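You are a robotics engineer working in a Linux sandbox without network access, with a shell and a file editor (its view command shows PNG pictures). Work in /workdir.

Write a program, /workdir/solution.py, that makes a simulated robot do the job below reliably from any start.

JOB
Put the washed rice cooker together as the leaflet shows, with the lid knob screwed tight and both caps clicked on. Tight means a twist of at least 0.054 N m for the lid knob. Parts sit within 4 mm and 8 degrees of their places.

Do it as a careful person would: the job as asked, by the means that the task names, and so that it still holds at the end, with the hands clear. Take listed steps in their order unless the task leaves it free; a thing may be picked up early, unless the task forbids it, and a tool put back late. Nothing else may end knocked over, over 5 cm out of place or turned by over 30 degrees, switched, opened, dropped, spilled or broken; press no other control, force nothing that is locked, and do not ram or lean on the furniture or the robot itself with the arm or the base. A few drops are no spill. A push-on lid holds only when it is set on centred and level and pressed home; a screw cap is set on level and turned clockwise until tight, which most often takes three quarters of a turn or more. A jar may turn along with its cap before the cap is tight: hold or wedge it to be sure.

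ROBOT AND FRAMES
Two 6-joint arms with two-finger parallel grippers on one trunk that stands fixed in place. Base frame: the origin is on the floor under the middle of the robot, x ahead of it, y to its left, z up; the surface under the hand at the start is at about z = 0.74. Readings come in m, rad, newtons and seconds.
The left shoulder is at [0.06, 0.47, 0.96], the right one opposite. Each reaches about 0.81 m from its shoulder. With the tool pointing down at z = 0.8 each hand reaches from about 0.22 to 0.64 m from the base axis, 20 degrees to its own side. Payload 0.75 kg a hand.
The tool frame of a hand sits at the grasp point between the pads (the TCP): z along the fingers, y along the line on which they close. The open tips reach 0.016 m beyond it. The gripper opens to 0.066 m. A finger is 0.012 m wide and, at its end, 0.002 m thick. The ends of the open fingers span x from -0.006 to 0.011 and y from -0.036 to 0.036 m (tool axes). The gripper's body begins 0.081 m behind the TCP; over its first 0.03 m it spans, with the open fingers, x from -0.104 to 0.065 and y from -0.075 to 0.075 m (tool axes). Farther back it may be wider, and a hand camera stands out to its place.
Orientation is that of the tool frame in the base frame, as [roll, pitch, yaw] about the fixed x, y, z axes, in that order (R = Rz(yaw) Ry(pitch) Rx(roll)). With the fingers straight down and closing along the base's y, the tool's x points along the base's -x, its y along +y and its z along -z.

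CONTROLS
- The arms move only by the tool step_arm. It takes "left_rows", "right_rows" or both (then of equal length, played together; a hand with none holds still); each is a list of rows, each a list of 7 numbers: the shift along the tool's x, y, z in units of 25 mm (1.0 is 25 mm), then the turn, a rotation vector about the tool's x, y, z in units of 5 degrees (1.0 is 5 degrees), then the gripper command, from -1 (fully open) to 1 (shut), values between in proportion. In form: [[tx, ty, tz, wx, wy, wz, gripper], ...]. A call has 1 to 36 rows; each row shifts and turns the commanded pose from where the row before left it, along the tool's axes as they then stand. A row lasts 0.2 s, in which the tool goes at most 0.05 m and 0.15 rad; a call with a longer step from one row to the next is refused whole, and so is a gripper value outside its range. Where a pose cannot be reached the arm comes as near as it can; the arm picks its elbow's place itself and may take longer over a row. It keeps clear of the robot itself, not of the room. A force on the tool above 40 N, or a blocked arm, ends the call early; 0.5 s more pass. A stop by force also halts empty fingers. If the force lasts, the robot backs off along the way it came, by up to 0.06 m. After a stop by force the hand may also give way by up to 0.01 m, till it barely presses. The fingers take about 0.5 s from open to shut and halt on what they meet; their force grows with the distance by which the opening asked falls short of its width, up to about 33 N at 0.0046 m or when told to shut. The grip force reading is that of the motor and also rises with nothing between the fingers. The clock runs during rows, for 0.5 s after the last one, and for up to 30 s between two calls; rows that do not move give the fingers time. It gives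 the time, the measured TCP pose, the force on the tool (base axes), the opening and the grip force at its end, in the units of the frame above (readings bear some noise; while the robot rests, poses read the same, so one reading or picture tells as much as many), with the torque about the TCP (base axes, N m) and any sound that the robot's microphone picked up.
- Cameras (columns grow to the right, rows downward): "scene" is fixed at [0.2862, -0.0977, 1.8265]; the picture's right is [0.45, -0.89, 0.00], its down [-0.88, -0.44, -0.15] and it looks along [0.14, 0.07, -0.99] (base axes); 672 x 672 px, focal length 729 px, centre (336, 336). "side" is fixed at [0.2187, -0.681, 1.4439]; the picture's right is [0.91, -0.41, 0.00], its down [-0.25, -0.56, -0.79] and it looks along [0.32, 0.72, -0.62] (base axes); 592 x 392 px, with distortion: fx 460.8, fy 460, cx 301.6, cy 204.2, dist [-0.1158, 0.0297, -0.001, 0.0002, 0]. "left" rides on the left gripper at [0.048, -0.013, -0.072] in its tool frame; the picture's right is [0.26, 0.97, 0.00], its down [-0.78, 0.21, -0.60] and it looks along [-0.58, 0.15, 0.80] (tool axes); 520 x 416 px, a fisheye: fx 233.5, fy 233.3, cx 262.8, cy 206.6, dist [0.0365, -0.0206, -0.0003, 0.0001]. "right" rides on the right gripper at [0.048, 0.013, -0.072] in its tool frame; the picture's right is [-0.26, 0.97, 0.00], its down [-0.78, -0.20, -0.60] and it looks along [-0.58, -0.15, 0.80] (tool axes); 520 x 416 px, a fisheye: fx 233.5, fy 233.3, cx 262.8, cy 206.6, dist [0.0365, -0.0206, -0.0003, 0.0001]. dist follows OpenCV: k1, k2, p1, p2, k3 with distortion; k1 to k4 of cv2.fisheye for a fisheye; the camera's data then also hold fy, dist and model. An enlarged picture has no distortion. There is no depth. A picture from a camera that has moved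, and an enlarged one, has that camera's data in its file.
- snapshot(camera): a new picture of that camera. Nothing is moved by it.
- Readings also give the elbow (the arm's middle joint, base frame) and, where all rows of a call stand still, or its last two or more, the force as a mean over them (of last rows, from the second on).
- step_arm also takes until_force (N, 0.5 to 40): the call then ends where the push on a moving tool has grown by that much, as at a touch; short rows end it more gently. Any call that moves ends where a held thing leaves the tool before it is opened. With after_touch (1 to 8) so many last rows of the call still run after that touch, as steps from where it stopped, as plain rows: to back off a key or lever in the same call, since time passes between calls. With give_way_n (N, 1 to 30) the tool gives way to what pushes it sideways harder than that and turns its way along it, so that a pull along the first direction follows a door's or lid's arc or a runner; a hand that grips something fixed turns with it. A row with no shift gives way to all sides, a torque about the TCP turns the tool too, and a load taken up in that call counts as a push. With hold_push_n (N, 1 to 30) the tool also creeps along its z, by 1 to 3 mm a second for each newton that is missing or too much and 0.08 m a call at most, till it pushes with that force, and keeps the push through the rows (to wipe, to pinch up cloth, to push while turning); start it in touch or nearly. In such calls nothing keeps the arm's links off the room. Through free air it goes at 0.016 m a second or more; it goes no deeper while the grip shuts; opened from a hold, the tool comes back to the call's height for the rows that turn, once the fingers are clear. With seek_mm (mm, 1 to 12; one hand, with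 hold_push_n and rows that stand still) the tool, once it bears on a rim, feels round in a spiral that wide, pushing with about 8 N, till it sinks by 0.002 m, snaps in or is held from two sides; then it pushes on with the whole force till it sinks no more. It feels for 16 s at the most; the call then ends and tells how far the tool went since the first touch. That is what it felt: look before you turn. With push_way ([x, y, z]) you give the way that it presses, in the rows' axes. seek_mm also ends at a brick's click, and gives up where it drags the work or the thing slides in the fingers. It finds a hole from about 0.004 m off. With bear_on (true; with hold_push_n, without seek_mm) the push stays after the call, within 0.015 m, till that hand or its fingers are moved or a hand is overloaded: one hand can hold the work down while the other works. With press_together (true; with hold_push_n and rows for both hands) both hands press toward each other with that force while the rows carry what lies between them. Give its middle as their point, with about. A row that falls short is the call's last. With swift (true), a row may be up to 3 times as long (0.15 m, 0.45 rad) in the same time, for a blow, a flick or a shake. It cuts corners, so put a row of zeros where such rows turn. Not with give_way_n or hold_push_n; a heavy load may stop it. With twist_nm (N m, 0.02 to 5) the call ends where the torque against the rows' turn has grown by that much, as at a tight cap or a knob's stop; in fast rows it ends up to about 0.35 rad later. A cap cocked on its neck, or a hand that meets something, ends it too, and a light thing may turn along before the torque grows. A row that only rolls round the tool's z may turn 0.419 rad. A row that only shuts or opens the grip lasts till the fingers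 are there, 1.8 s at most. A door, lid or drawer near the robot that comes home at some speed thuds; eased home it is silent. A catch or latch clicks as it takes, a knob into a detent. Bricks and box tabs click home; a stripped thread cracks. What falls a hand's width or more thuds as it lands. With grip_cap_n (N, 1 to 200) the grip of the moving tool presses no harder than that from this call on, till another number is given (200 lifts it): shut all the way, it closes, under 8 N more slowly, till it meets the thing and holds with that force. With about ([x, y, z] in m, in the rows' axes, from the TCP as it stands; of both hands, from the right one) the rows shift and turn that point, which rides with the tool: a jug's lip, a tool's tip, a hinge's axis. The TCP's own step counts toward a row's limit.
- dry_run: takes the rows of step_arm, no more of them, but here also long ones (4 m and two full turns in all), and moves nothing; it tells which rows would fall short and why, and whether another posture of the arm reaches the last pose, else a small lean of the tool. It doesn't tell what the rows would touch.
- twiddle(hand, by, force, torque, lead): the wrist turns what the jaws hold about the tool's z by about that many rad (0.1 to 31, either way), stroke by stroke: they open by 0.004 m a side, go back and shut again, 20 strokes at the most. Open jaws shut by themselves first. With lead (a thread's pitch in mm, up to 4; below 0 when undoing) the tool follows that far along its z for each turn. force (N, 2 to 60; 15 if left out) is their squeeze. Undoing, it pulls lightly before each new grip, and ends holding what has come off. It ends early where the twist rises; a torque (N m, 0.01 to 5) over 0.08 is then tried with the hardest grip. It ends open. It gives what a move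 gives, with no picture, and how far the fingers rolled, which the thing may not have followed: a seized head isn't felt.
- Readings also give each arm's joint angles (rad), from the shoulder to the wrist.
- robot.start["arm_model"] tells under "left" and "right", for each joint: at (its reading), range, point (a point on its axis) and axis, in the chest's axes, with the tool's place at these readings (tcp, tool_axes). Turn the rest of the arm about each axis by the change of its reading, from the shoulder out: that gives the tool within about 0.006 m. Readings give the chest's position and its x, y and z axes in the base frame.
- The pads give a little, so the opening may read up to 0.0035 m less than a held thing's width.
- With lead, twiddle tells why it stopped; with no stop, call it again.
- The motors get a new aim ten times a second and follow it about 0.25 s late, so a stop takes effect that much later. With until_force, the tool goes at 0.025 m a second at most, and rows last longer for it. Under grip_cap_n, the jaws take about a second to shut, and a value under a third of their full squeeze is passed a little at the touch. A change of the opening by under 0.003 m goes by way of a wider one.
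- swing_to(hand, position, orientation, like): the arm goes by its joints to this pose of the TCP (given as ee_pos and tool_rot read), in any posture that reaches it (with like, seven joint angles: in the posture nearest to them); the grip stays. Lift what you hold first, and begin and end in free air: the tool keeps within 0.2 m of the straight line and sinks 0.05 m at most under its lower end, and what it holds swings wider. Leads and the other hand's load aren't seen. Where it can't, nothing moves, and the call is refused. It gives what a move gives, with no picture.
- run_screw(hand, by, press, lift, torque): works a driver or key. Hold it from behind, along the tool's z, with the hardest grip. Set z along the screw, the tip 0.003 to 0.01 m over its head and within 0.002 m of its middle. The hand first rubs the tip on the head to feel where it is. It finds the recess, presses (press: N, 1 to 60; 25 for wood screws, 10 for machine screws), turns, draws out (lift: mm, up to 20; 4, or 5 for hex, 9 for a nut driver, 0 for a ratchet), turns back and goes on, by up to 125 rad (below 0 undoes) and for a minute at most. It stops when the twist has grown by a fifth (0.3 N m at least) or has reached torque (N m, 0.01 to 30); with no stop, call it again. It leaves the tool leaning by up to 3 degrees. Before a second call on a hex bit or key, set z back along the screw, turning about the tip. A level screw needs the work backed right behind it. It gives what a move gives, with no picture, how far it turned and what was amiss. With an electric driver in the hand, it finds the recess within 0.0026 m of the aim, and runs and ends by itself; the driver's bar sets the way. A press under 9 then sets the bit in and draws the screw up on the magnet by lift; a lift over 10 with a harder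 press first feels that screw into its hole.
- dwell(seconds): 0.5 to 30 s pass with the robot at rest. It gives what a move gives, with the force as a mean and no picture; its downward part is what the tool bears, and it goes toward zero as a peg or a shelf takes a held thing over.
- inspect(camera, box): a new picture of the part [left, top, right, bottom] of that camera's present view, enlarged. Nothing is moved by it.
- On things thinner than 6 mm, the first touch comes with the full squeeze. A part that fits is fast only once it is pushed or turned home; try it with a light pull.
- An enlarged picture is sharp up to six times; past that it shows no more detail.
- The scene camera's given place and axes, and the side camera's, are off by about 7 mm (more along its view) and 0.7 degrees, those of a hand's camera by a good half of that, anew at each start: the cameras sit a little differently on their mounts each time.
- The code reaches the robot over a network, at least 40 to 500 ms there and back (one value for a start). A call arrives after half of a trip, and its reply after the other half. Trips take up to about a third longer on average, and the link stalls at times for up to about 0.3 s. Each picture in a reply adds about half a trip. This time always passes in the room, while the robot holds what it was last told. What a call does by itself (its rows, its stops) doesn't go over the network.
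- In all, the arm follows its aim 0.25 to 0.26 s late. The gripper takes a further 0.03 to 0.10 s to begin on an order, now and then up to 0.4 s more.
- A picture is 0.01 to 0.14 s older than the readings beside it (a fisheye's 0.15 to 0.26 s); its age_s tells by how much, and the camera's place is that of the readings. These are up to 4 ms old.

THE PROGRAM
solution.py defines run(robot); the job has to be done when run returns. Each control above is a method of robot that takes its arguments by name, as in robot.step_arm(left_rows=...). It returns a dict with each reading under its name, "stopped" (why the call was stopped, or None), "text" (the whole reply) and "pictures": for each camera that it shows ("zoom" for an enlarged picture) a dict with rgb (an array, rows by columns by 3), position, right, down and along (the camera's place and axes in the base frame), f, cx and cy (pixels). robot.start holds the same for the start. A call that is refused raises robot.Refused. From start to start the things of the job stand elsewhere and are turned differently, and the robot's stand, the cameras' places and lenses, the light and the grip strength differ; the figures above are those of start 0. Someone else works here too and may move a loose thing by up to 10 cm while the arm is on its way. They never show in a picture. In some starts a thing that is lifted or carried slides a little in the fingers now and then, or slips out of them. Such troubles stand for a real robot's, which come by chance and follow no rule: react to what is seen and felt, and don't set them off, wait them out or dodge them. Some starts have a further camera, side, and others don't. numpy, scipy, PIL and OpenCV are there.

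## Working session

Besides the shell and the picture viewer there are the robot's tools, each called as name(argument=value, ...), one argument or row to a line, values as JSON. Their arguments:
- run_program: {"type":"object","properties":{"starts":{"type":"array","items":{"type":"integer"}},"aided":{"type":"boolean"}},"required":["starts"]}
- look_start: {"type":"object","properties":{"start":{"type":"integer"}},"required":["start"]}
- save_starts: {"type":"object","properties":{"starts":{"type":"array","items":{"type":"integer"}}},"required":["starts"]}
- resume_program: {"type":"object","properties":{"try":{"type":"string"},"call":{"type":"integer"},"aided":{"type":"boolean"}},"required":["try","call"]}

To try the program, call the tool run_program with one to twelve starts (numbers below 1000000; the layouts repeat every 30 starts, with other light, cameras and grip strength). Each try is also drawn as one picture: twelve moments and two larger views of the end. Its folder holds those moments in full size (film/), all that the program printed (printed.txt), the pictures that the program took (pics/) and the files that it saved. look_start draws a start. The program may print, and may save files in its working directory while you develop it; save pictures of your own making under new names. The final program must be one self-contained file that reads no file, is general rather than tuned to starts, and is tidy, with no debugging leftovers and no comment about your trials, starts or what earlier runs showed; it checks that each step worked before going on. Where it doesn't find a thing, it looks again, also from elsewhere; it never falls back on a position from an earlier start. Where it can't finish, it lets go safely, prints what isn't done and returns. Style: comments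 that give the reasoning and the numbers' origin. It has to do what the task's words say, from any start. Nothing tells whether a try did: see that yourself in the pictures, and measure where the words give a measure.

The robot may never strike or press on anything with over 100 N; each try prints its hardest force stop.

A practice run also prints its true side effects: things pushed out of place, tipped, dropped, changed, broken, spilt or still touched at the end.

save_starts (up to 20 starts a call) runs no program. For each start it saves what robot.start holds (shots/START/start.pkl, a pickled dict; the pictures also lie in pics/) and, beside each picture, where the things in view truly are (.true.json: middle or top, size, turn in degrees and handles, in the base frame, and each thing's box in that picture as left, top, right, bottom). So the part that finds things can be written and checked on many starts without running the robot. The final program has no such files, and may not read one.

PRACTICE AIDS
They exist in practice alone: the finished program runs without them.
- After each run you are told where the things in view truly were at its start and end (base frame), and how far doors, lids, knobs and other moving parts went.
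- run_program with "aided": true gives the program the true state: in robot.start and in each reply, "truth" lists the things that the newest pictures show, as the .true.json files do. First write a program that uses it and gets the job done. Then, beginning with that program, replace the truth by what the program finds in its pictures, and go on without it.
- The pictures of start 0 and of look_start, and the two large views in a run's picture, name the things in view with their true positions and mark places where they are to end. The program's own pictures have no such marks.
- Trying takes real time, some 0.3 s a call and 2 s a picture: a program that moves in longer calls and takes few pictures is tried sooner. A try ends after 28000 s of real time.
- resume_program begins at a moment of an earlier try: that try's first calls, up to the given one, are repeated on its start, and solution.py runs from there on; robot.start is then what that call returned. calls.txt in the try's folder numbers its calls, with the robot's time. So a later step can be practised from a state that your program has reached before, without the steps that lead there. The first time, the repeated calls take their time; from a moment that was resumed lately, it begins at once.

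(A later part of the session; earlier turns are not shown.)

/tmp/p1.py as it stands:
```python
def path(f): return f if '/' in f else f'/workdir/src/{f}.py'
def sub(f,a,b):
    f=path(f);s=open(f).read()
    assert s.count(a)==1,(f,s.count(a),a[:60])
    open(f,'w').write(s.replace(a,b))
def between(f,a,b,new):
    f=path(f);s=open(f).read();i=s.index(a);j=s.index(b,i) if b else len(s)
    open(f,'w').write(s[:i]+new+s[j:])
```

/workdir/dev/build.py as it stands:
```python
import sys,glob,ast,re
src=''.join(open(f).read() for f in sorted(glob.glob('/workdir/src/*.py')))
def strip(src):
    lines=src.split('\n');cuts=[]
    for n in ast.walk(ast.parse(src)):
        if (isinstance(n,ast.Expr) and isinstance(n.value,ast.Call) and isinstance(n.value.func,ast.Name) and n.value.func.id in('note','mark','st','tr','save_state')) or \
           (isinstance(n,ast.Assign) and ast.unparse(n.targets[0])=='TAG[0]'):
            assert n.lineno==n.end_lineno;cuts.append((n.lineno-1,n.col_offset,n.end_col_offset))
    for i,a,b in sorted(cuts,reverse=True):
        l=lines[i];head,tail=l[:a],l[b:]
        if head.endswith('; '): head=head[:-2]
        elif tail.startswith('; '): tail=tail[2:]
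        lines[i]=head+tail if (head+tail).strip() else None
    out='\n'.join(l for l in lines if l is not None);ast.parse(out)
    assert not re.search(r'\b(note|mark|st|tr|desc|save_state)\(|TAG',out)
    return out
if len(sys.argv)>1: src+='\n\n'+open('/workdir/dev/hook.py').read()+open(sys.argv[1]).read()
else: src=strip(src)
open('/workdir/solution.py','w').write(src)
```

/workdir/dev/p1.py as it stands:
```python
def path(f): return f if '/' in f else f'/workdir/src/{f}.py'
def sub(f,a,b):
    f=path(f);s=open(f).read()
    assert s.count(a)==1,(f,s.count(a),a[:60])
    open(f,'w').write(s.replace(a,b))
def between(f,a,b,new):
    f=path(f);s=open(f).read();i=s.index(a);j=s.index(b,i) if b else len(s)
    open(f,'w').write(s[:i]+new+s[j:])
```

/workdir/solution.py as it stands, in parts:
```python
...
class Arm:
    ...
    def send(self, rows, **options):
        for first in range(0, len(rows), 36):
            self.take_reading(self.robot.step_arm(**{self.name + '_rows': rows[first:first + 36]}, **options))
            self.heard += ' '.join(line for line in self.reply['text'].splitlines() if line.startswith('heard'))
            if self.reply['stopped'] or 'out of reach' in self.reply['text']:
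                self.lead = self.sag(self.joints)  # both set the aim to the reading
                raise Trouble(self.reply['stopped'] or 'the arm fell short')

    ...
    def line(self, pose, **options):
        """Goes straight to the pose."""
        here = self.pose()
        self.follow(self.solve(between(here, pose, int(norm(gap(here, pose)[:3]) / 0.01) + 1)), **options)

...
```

```bash
cd /workdir; python3 - <<'EOF'
exec(open('/workdir/dev/p1.py').read())
sub('40_arm',"""            self.heard += ' '.join(line for line in self.reply['text'].splitlines() if line.startswith('heard'))
""","""            self.heard += ' '.join(line for line in self.reply['text'].splitlines() if line.startswith('heard'))
            self.heard = self.heard.split('pop')[-1]  # a cap snaps as it goes on, and pops as it comes off again
""")
EOF
python3 dev/build.py; awk 'length>120' solution.py | wc -l; wc -l solution.py; grep -n "note(\|mark(\|TAG\|save_state\| st(\| tr(" solution.py | head; sed -n 1,330p solution.py
```

```text
0
2263 solution.py
import contextlib
import copy
import itertools

import cv2
import numpy as np
from scipy.optimize import least_squares
from scipy.spatial import ConvexHull
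from scipy.spatial.transform import Rotation

MM = 1e-3
DEG = np.pi / 180
X, Y, Z = np.eye(3)


# ---------------------------------------------------------------- poses

def turn(vector):
    return cv2.Rodrigues(np.asarray(vector, float))[0]


def turn_vector(matrix):
    return Rotation.from_matrix(matrix[:3, :3]).as_rotvec()


def turns(axis, angles):
    """Rotation matrices about one axis."""
    cross = np.cross(np.eye(3), axis)
    angles = np.asarray(angles, float)[..., None, None]
    return np.eye(3) + np.sin(angles) * cross + (1 - np.cos(angles)) * (cross @ cross)


def frame(rotation=np.eye(3), place=(0, 0, 0)):
    """A pose, or a stack of poses."""
    pose = np.zeros(np.broadcast_shapes(rotation.shape[:-2], np.shape(place)[:-1]) + (4, 4))
    pose[..., :3, :3], pose[..., :3, 3], pose[..., 3, 3] = rotation, place, 1
    return pose


def shift(vector):
    return frame(place=vector)


def spin(vector):
    return frame(turn(vector))


def inverse(pose):
    back = pose[..., :3, :3].swapaxes(-1, -2)
    return frame(back, -(back @ pose[..., :3, 3:])[..., 0])


def carry(pose, points):
    place = pose[..., None, :3, 3] if np.ndim(points) > 1 else pose[..., :3, 3]
    return points @ pose[..., :3, :3].swapaxes(-1, -2) + place


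def nudged(pose, step):
    """The pose shifted by step[:3] and turned about its own origin by step[3:], in the outer axes."""
    return frame(turn(step[3:]) @ pose[:3, :3], pose[:3, 3] + step[:3])


def gap(a, b):
    """The step that takes pose a to pose b (see nudged)."""
    return np.r_[b[:3, 3] - a[:3, 3], turn_vector(b[:3, :3] @ a[:3, :3].T)]


def norm(vectors):
    return np.linalg.norm(vectors, axis=-1)


def unit(vectors):
    return vectors / (norm(vectors)[..., None] + 1e-12)


def dot(a, b):
    return (a * b).sum(-1)


def heading(vector):
    return np.arctan2(vector[..., 1], vector[..., 0])


def wrap(angle, period=2 * np.pi):
    return (angle + period / 2) % period - period / 2


def tilt(pose):
    return np.arccos(np.clip(pose[..., 2, 2], -1, 1))


def between(a, b, count):
    """Poses on the straight way from a to b, without a."""
    return np.array([nudged(a, gap(a, b) * share) for share in np.arange(1, count + 1) / count])


def tool_pose(place, course, lean=0.0):
    """Fingers down, then leant so that they point along the course. The hand's camera is on the near side."""
    return frame(turns(Z, course) @ turns(Y, np.pi - lean), place)


# ---------------------------------------------------------------- shapes

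def cuboid(x0, x1, y0, y1, z0, z1):
    return [[(x0, y0, z), (x1, y0, z), (x1, y1, z), (x0, y1, z)] for z in (z0, z1)]


class Shape:
    """A rigid thing as the edges that a picture shows of it and the solids that hide them.

    Sizes are given in mm. An edge sample is a row of: point, tangent, the normals of the two faces
    that meet there, and the radius to which the edge is rounded.
    """

    def __init__(self):
        self.edges, self.blocks, self.cones, self.turned = np.zeros((0, 13)), [], [], []
        self.skin = np.zeros((0, 3))  # points on its surface

    def add_edge(self, points, tangent, face_a, face_b, radius):
        columns = [np.broadcast_to(c, points.shape) for c in (points, tangent, face_a, face_b)]
        self.edges = np.vstack([self.edges, np.column_stack(columns + [np.full(len(points), radius)])])

    def convex(self, ends, radius, spacing, sign):
        """Adds the edges of the solid between two like polygons and gives its planes."""
        a, b = np.array(ends, float) * MM
        n = len(a)
        faces = [a, b] + [np.array([a[i], a[(i + 1) % n], b[(i + 1) % n], b[i]]) for i in range(n)]
        normals = [unit(np.cross(f[1] - f[0], f[2] - f[0]) * 1e6) for f in faces]
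        normals = [m * np.sign(m @ (f[0] - np.vstack([a, b]).mean(0))) for m, f in zip(normals, faces)]
        for i in range(n if spacing else 0):
            j = (i + 1) % n
            for p, q, f, g in ((a[i], a[j], 0, i + 2), (b[i], b[j], 1, i + 2), (a[j], b[j], i + 2, j + 2)):
                count = max(1, int(norm(q - p) / MM / spacing + 0.37))
                share = 0.08 + 0.84 * (np.arange(count) + 0.5) / count
                self.add_edge(p + share[:, None] * (q - p), unit(q - p), sign * normals[f], sign * normals[g],
                              radius * MM)
        return np.array([[*m, m @ f[0]] for m, f in zip(normals, faces)])

    def block(self, ends, radius=0.0, hollow=None, spacing=1.5):
        outer = self.convex(ends, radius, spacing, 1)
        inner = None
        if hollow is not None:
            inner = self.convex(hollow, 0, spacing, -1)
            # The hollow's mouth lies in a face of the block, which is one of the faces at its edges.
            for plane in outer:
                for columns in (slice(6, 9), slice(9, 12)):
                    at_mouth = abs(self.edges[:, :3] @ plane[:3] - plane[3]) < 1e-6
                    self.edges[at_mouth & (self.edges[:, columns] @ plane[:3] < -0.999), columns] = plane[:3]
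                inner[abs(inner - plane).max(1) < 1e-6, 3] += 1
            inner[:, 3] += 0.05 * MM
        self.blocks.append((outer, inner))
        low, high = np.array(ends, float) * MM
        rings = np.linspace(low, high, 5)
        self.skin = np.vstack([self.skin, np.linspace(rings, np.roll(rings, 1, 1), 4, False).reshape(-1, 3)])
        return self

    def hull(self, points):
        """A solid that only hides things."""
        self.blocks.append((ConvexHull(np.array(points, float) * MM).equations * [1, 1, 1, -1], None))
        return self

    def lathe(self, profile, at=(0, 0), count=48):
        """A turned solid about z. The profile (r, z, rounding) runs outward below and inward on top.

        A corner without a rounding shows no usable edge.
        """
        corners = np.array([p[:2] for p in profile], float) * MM
        along = unit(np.diff(corners, axis=0) * 1e3)
        outward = np.column_stack([along[:, 1], -along[:, 0]])
        angle = np.arange(count) * 2 * np.pi / count
        radial = np.column_stack([np.cos(angle), np.sin(angle), 0 * angle])
        middle = np.array([*at, 0]) * MM
        for i in range(1, len(profile) - 1):
            if len(profile[i]) == 3:
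                faces = [radial * r + Z * z for r, z in outward[i - 1:i + 1]]
                self.add_edge(middle + radial * corners[i, 0] + Z * corners[i, 1], np.cross(Z, radial), *faces,
                              profile[i][2] * MM)
        self.cones += [(middle, *p, *q) for p, q in zip(corners, corners[1:])]
        self.turned.append((middle, np.vstack([corners[:1] * [0, 1], corners, corners[-1:] * [0, 1]])))
        self.skin = np.vstack([self.skin] + [middle + r * radial[::count // 16] + z * Z for r, z in corners if r])
        return self

    def distance(self, points):
        """From each point to the solid, below zero inside. Off a block's corners it comes out a little short."""
        least = np.full(len(points), np.inf)
        for outer, inner in self.blocks:
            away = (points @ outer[:, :3].T - outer[:, 3]).max(1)
            if inner is not None:
                away = np.maximum(away, (inner[:, 3] - points @ inner[:, :3].T).min(1))
            least = np.minimum(least, away)
        for middle, corners in self.turned:
            r, z = norm(points[:, :2] - middle[:2]), points[:, 2]
            square, inside = np.full(len(points), np.inf), np.zeros(len(points), bool)
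            for (r0, z0), (dr, dz) in zip(corners, np.diff(corners, axis=0)):
                if dr or dz:
                    share = np.clip(((r - r0) * dr + (z - z0) * dz) / (dr * dr + dz * dz), 0, 1)
                    square = np.minimum(square, (r - r0 - share * dr) ** 2 + (z - z0 - share * dz) ** 2)
                if dz:
                    inside ^= ((z > z0) != (z > z0 + dz)) & (r < r0 + (z - z0) * dr / dz)
            least = np.minimum(least, np.where(inside, -1, 1) * np.sqrt(square))
        return least

    def hides(self, eye, points):
        ray = points - eye
        end = 1 - 0.3 * MM / norm(ray)
        hidden = np.zeros(len(points), bool)

        def span(planes):
            rate = ray @ planes[:, :3].T + 1e-12
            meet = (planes[:, 3] - planes[:, :3] @ eye) / rate
            return (np.where(rate < 0, meet, 0).max(1).clip(0),
                    np.minimum(np.where(rate > 0, meet, 1).min(1), end))

        for outer, inner in self.blocks:
            enter, leave = span(outer)
            hit = enter < leave
            if inner is not None:
                free_from, free_to = span(inner)
                hit &= (free_from > enter) | (free_to < leave)
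            hidden |= hit
        for middle, r0, z0, r1, z1 in self.cones:
            start = eye - middle
            if abs(z1 - z0) < 1e-6:
                t = (z0 - start[2]) / (ray[:, 2] + 1e-12)
                r = norm(start[:2] + t[:, None] * ray[:, :2])
                hidden |= (t > 0) & (t < end) & ((r - r0) * (r - r1) < 0)
                continue
            slope = (r1 - r0) / (z1 - z0)
            r_start, r_rate = r0 + slope * (start[2] - z0), slope * ray[:, 2]
            a = dot(ray[:, :2], ray[:, :2]) - r_rate ** 2 + 1e-15
            b = ray[:, :2] @ start[:2] - r_start * r_rate
            square = b * b - a * (start[:2] @ start[:2] - r_start ** 2)
            for root in (-1, 1):
                t = (-b + root * np.sqrt(abs(square))) / a
                z = start[2] + t * ray[:, 2]
                hidden |= (square > 0) & (t > 0) & (t < end) & ((z - z0) * (z - z1) < 0)
        return hidden

    def outline(self, eye):
        """Edge points and tangents as seen from the eye, a point just outside of each, and whether
        the edge faces the eye at all and is a border of the silhouette."""
        point, tangent, a, b, radius = np.split(self.edges, [3, 6, 9, 12], axis=1)
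        sight = unit(point - eye)
        shows_a, shows_b = dot(a, sight) < 0, dot(b, sight) < 0
        middle = unit(a + b)
        # On a rounded edge the silhouette lies where the sight line grazes the rounding.
        graze = unit(np.cross(tangent, sight))
        graze *= np.sign(dot(graze, middle))[:, None]
        border = shows_a != shows_b
        seen = point + radius * (np.where(border[:, None], graze, middle) - middle / dot(middle, a)[:, None])
        rows = [(seen, tangent, point + 0.15 * MM * middle, shows_a | shows_b, border)]
        for centre, r0, z0, r1, z1 in self.cones:
            if z1 - z0 > max(2 * abs(r1 - r0), 4 * MM) and min(r0, r1) > 0:
                start = eye - centre
                cosine = (r0 + (r1 - r0) / (z1 - z0) * (start[2] - z0)) / (norm(start[:2]) + 1e-9)
                share = np.linspace(0.2, 0.8, int(np.clip((z1 - z0) / (2 * MM) + 0.37, 3, 10)))[:, None]
                for side in (-1, 1):
                    angle = heading(start) + side * np.arccos(np.clip(cosine, -1, 1))
                    radial = np.array([np.cos(angle), np.sin(angle), 0])
                    low, high = centre + r0 * radial + z0 * Z, centre + r1 * radial + z1 * Z
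                    line = low + share * (high - low)
                    there = np.full(len(line), abs(cosine) < 0.95)
                    rows.append((line, 0 * line + unit(high - low), line + 0.15 * MM * radial, there, there))
        return [np.concatenate(column) for column in zip(*rows)]


# ---------------------------------------------------------------- pictures

PIXEL_ORIGIN = 0.5  # the cameras' data count from a pixel's corner, arrays from its middle
EDGE_STEP = 0.12  # a step in brightness of this share counts as half an edge
SEEN, SURE, PLAIN = 0.22, 0.32, 0.39  # a fit's score is 0.35 to 0.65 on the right thing, and below 0.22 on none
HUES = np.array([[1, 0, 0], [-1, 1, 1], [0, -1, 0]], np.float32)


class Lens:
    """A camera's projection and its pose in the world."""

    def __init__(self, picture):
        self.size = np.array(picture['rgb'].shape[1::-1])
        self.focal = np.array([picture['f'], picture.get('fy', picture['f'])])
        self.centre = np.array([picture['cx'], picture['cy']]) - PIXEL_ORIGIN
        self.fisheye = picture.get('model') == 'fisheye'
        self.dist = np.array(picture.get('dist', np.zeros(5)), float)
        axes = np.column_stack([picture['right'], picture['down'], picture['along']])
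        self.pose = frame(Rotation.from_matrix(axes).as_matrix(), picture['position'])

    @property
    def eye(self):
        return self.pose[:3, 3]

    def pixels(self, points):
        local = (points - self.eye) @ self.pose[:3, :3]
        k = self.dist
        if self.fisheye:
            off_axis = norm(local[..., :2]) + 1e-12
            angle = np.arctan2(off_axis, local[..., 2])
            flat = local[..., :2] * (angle * np.polyval([*k[3::-1], 1], angle ** 2) / off_axis)[..., None]
        else:
            flat = local[..., :2] / np.maximum(local[..., 2:], 1e-4)
            flat = flat * np.polyval([k[1], k[0], 1], np.minimum(dot(flat, flat), 1.5))[..., None]
        return flat * self.focal + self.centre

    def rays(self, pixels):
        """Sight lines through pixels of a picture without distortion."""
        flat = (np.asarray(pixels, float) - self.centre) / self.focal
        return np.concatenate([flat, np.ones_like(flat[..., :1])], -1) @ self.pose[:3, :3].T

    def on_level(self, pixels, height):
        ray = self.rays(pixels)
        return self.eye + ray * ((height - self.eye[2]) / ray[..., 2:])

    def box_around(self, point, radius):
        """The square of the picture that holds a ball, moved inside the borders; None if the ball is out of view."""
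        middle = self.pixels(point)
        if (point - self.eye) @ self.pose[:3, 2] < 0.01 or not self.shows(middle):
            return None
        half = np.clip(self.focal[0] * np.arctan(radius / norm(point - self.eye)), 20, self.size.min() / 2 - 1)
        middle = np.clip(middle, half, self.size - half)
        return [int(b) for b in (*(middle - half), *(middle + half))]

    def shows(self, pixels, margin=3):
        inside = ((pixels > margin) & (pixels < self.size - 1 - margin)).all(-1)
        if self.fisheye:
            inside &= norm(pixels - self.centre) < 1.08 * self.focal[0]  # the picture's round border
        return inside


def sample(image, pixels):
    values = np.zeros(0, np.float32)
    if len(pixels):
```

```bash
cd /workdir; head -5 src/10_math.py; cat dev/build.py; cat src/55_room.py src/60_cell.py | grep -v "^\s*note(\|^\s*TAG\|^\s*mark("
```

```text
import contextlib
import copy
import itertools

import cv2
import sys,glob,ast,re
src=''.join(open(f).read() for f in sorted(glob.glob('/workdir/src/*.py')))
def strip(src):
    lines=src.split('\n');cuts=[]
    for n in ast.walk(ast.parse(src)):
        if (isinstance(n,ast.Expr) and isinstance(n.value,ast.Call) and isinstance(n.value.func,ast.Name) and n.value.func.id in('note','mark','st','tr','save_state')) or \
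           (isinstance(n,ast.Assign) and ast.unparse(n.targets[0])=='TAG[0]'):
            assert n.lineno==n.end_lineno;cuts.append((n.lineno-1,n.col_offset,n.end_col_offset))
    for i,a,b in sorted(cuts,reverse=True):
        l=lines[i];head,tail=l[:a],l[b:]
        if head.endswith('; '): head=head[:-2]
        elif tail.startswith('; '): tail=tail[2:]
        lines[i]=head+tail if (head+tail).strip() else None
    out='\n'.join(l for l in lines if l is not None);ast.parse(out)
    assert not re.search(r'\b(note|mark|st|tr|desc|save_state)\(|TAG',out)
    return out
if len(sys.argv)>1: src+='\n\n'+open('/workdir/dev/hook.py').read()+open(sys.argv[1]).read()
else: src=strip(src)
open('/workdir/solution.py','w').write(src)


# ---------------------------------------------------------------- keeping clear

class Thing:
    """A shape at a pose in the world."""

    home, order = np.eye(4), 1

    def __init__(self, name, shape, pose=None):
        self.name, self.shape, self.pose = name, shape, pose
        self.low, self.high = shape.skin.min(0), shape.skin.max(0)
        self.middle = (self.low + self.high) / 2
        self.radius = norm(shape.skin - self.middle).max()

    def at(self, pose):
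        twin = copy.copy(self)
        twin.pose = pose
        return twin

    @property
    def centre(self):
        return carry(self.pose, self.middle)


def slab(name, *ends, pose=np.eye(4)):
    """A block that is only there to be kept clear of."""
    return Thing(name, Shape().block(cuboid(*ends), spacing=0), pose)


def finger_points():
    """Points on the finger on the +y side when shut, from its cross-sections (z; x from, to; y from, to)."""
    sections = np.array([(16, -2.4, 7.3, 0, 2), (0, -8, 11.5, 1.6, 9), (-20, -15, 19, 3.5, 19), (-38, -22, 31, 5.3, 29),
                         (-52, -29, 32, 6, 30), (-81, -20, 20, 7, 30)])
    points = []
    for z in (16, 13, 10, 6, 2, -2, -7, -12, -18, -24, -31, -38, -45, -52, -62, -72):
        x0, x1, y0, y1 = (np.interp(-z, -sections[:, 0], column) for column in sections.T[1:])
        points += [(x, y, z) for x in np.linspace(x0, x1, 3 if z > -10 else 4) for y in (y0, y1)]
        points += [(x, (y0 + y1) / 2, z) for x in (x0, x1) if z < -10]
    return np.array(points) * MM


FINGER = finger_points()
# The rest of the hand as balls (x, y, z, radius): rails, motor, wrist, the bracket at the back, and the camera.
PALM = np.array([(x, y, -94, 18) for x in (-5, 5) for y in range(-60, 61, 20)] +
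                [(-12, 0, -120, 38), (-8, 0, -160, 38), (0, 0, -200, 42)] +
                [(x, y, -122, 24) for x in (-55, -78, -100) for y in (-10, 10)] +
                [(x, y, z, 14) for x, z in ((50, -76), (52, -96), (32, -92)) for y in (-14, 0, 14)]) * MM


def hand_balls(opening, load=None):
    """The hand, and what it holds (a thing posed in the tool's axes), as rows of x, y, z and radius."""
    points = [(FINGER + Y * opening / 2) * [1, side, 1] for side in (-1, 1)]
    if load is not None:
        points.append(carry(load.pose, load.shape.skin))
    return np.vstack([np.pad(np.vstack(points), ((0, 0), (0, 1))), PALM])


def clearance(poses, balls, things, enough=0.03):
    """For each of a stack of poses, the least distance of the balls from the things, up to `enough`."""
    points = carry(poses, balls[:, :3])
    radii = np.broadcast_to(balls[:, 3], points.shape[:2])
    least = np.full(points.shape[:2], enough)
    extent = (norm(balls[:, :3]) + balls[:, 3]).max()
    for thing in things:
        if (norm(poses[:, :3, 3] - thing.centre) < thing.radius + extent + enough).any():
            local = carry(inverse(thing.pose), points)
            near = np.maximum(thing.low - local, local - thing.high).max(-1) - radii < least
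            if near.any():
                least[near] = np.minimum(least[near], thing.shape.distance(local[near]) - radii[near])
    return least.min(1)


# ---------------------------------------------------------------- finding the cooker and the arms' errors

BOARD_HEIGHT = 0.75  # the board is 10 mm thick and lies on a surface at about 0.74 m
WORK_AREA = (0.26, -0.32), (0.7, 0.36)  # what the hands reach of that surface, in the base frame


class Cell:
    """The robot with its cameras, in the cooker's world."""

    def __init__(self, robot):
        self.robot = robot
        self.arms = [Arm(robot, name) for name in ('left', 'right')]
        self.cooker, self.fixed = cooker_shape(), with_board(cooker_shape())
        self.things = {'cooker': Thing('cooker', self.cooker, np.eye(4)),
                       'board': Thing('board', with_board(Shape()), np.eye(4)),
                       'table': slab('table', -800, 800, -900, 900, -60, -10)}
        self.scene_fix = np.eye(4)
        self.scene_lens = Lens(robot.start['pictures']['scene'])
        self.scene_given = self.scene_lens.pose
        for arm in self.arms:
            arm.rest = self.rest_joints(arm)

    def scene_view(self, point=None, radius=None):
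        if point is None:
            view = View(self.robot.snapshot(camera='scene')['pictures']['scene'])
        else:
            box = self.scene_lens.box_around(np.asarray(point, float), radius)
            if box is None:
                return None
            view = View(self.robot.inspect(camera='scene', box=box)['pictures']['zoom'])
        view.pose = self.scene_fix @ view.pose
        return view

    def rest_joints(self, arm):
        """Folded beside the board, and swung outward if the scene camera looks in from that side."""
        eye = self.scene_given[:3, 3]
        sights = unit(np.array(list(itertools.product(*np.linspace(*WORK_AREA, 12).T, [BOARD_HEIGHT]))) - eye)

        def cost(joints):
            elbow, wrist, tool = arm.links(joints)
            body = np.vstack([np.linspace(elbow, wrist, 8), carry(tool, hand_balls(OPEN)[::4, :3])]) - eye
            return (norm(np.cross(body[:, None], sights)).min(0) < 0.035).mean() + 0.06 * abs(joints[0])

        folded = arm.unfold(tool_pose(arm.shoulder + [0.24, 0.02 * arm.sign, 0.1], 0.0))
        return min((folded - swing * DEG * np.eye(6)[0] for swing in (0, 30, 60, 90)), key=cost)

    def parked(self, arm):
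        return abs(arm.joints - arm.rest).max() < 0.2

    def park(self, arm):
        if not self.parked(arm):
            self.travel(arm, arm.rest)

    def find_cooker(self, radius):
        """Sets the world's origin from the scene camera, searching in tiles of that radius. Tells whether it could."""
        view = self.scene_view()
        spread = [0.02] * 3 + [0.7 * DEG, 0.7 * DEG, 0.3]
        tiles = [shift((x, y, BOARD_HEIGHT)) for x in np.arange(0.38, 0.76, 1.7 * radius)
                 for y in np.arange(-0.26, 0.36, 1.7 * radius)]
        starts = [start for tile in tiles for start in slides(view, self.cooker, tile, radius, 1, level=True)]
        starts.sort(key=lambda s: -s[0])
        rough = [refine([view], self.cooker, pose, spread, (8, 5, 3)) for _, pose in starts[:6]]
        for spot in sorted(rough, key=lambda f: -f.score)[:3]:
            views = [self.scene_view(spot.pose[:3, 3] + 0.06 * Z, 0.15), view]
            fits = [refine(views[:1], self.cooker, frame(turns(Z, yaw), spot.pose[:3, 3]), spread, (14, 9, 6, 4))
                    for yaw in np.arange(-180, 180, 12) * DEG]
            fit = refine(views, self.fixed, max(fits, key=lambda f: f.score).pose, spread, (10, 7, 5, 3, 3))
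            if fit.score > 0.3:
                break
        else:
            return False
        self.scene_fix = inverse(fit.pose) @ self.scene_fix
        self.scene_lens.pose = self.scene_fix @ self.scene_given
        level = frame(turns(Z, heading(fit.pose[:3, 0])), [*fit.pose[:2, 3], BOARD_HEIGHT])
        for arm in self.arms:
            arm.base = inverse(level)
            arm.set_errors(arm.errors)
        # The robot's own trunk, as dry runs near it show it.
        self.things['trunk'] = slab('trunk', -200, 195, -700, 700, 500, 820, pose=inverse(level))
        return True

    def sight_cooker(self, arm, wide):
        """Finds the cooker and the board in the hand's pictures, and teaches the arm's model."""
        view = arm.view()
        spread = [0.03] * 3 + [0.1] * 3
        about = shift(arm.pose()[:3, 3])
        tilts = [np.zeros(3)] + [axis * 4 * DEG * way for axis in (X, Y, Z) for way in (-1, 1) if wide]
        starts = [pose for lean in tilts for _, pose in
                  slides(view, self.cooker, about @ spin(lean) @ inverse(about), 0.035 if wide else 0.02, 2 - wide)]
        fits = [refine([view], self.cooker, start, spread, (12, 8, 6, 4, 3)) for start in starts]
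        fit = max(fits, key=lambda f: f.score, default=None)
        close = fit and fit.score > 0.25 and arm.close_view(carry(fit.pose, 0.06 * Z), 0.125)
        if not close:
            return
        # The board's edges run beside the table's, so they come in only when the cooker alone has said where they are.
        fit = max((refine([close], self.cooker, fit.pose @ spin(Z * yaw * DEG), spread, (12, 8, 6, 4, 3))
                   for yaw in ((0, -5, 5, -10, 10) if wide else (0, -3, 3))), key=lambda f: f.score)
        fit = refine([close, view], self.fixed, fit.pose, spread, (4, 3, 3))
        if fit.score > 0.3:
            arm.learn(arm.joints, fit)

    def calibrate(self, arm, looks=5):
        """Looks at the cooker from postures that differ as much as they can."""
        course = heading(-carry(arm.origin, arm.shoulder))
        sight = unit(np.array([-0.15, 0, 1]))  # from the camera, clear of the fingers
        poses = np.array([tool_pose(0.06 * Z, course + swing * DEG, lean * DEG) @ spin(X * roll * DEG) @
                          shift(-arm.camera[:3, 3] - sight * away)
                          for swing in range(-150, 181, 30) for lean in (-35, -15, 10, 30, 45) for roll in (-20, 0, 20)
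                          for away in (0.25, 0.3)])
        joints = arm.solve(poses)
        # Until the arm is known it may be 3 cm off; the paddle stands 0.147 m high.
        lowest = carry(poses, hand_balls(OPEN)[:, :3])[..., 2].min(1)
        joints = joints[(arm.room(joints) > 0.15) & (lowest > 0.185) & (abs(joints[:, 3]) < 1.3)]
        chosen = joints[norm(joints[:, 3:] - [0, 0.9, 0]).argmin()]
        arm.follow([chosen], rest=2)
        arm.find_fingers()
        apart = np.full(len(joints), np.inf)
        for _ in range(2 * looks):
            self.sight_cooker(arm, wide=len(arm.sightings) < 3)
            if len(arm.sightings) >= looks:
                break
            apart = np.minimum(apart, norm((joints - chosen) * [2, 2, 1, 1, 1, 0.4]))
            chosen = joints[apart.argmax()]
            self.travel(arm, chosen)

    def obstacles(self, *without):
        return [t for t in self.things.values() if t.pose is not None and t.name not in without]

    def travel(self, arm, goal, load=None, pace=0.045, rest=2):
        """Goes through free air to a posture, by way of raised postures where the direct way is too tight."""
        things, balls = self.obstacles(load and load.name), hand_balls(max(arm.opening, arm.width), load)
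        ends = np.array([arm.joints, goal])

        def raised(joints, height):
            pose = shift(Z * height) @ arm.pose(joints)
            inward = unit((carry(arm.origin, arm.shoulder) - pose[:3, 3]) * [1, 1, 0])
            options = arm.solve(shift(np.arange(0, 0.2, 0.01)[:, None] * inward) @ pose)
            return options[np.minimum(arm.room(options), 0).argmax()]

        def worth(way):
            path = np.vstack([np.linspace(a, b, int(abs(b - a).max() / 0.04) + 2) for a, b in zip(way, way[1:])])
            poses = arm.pose(path)
            free = clearance(poses, balls, things)
            # Near its ends the way needn't be freer than they are.
            need = np.minimum(*[free[i] + 0.25 * norm(poses[:, :3, 3] - poses[i, :3, 3]) - 2 * MM for i in (0, -1)])
            return (free - np.minimum(need, 0.025)).min()

        best = -np.inf, None
        for first, last in np.array([(0, 0), (4, 4), (10, 4), (4, 10), (10, 10), (18, 10), (10, 18), (20, 20)]) * 0.01:
            way = [ends[0], raised(ends[0], first), raised(ends[1], last), ends[1]] if first else list(ends)
            way.insert(-1, goal - 0.025 * np.eye(6)[1])  # the shoulder's last move is downward, as its next will be
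            best = max(best, (worth(way), way), key=lambda b: b[0])
            if best[0] >= 0:
                break
        arm.follow(best[1][1:], pace=pace, rest=rest)
```

```bash
cd /workdir; python3 - <<'EOF'
p='src/10_math.py';s=open(p).read()
doc='''"""Puts the rice cooker together in the leaflet's order.

Things are found by fitting the edges of their shapes to pictures. The arms read some degrees off, so each first
learns its errors by looking at the cooker, and the last millimetres of every move go by the hand's camera and by
feel. A cap counts as on when it is heard to snap, and the knob as tight when it drags the lid round under a push.
After a step that fails, the hands let go and the part is looked for anew.
"""
'''
open(p,'w').write(doc+s)
EOF
python3 dev/build.py; awk 'length>120' solution.py | wc -l; python3 -c "import ast;ast.parse(open('solution.py').read())"; rm -rf bak/src_051; cp -r src bak/src_051; cp solution.py bak/solution_051.py
```

```text
0
```

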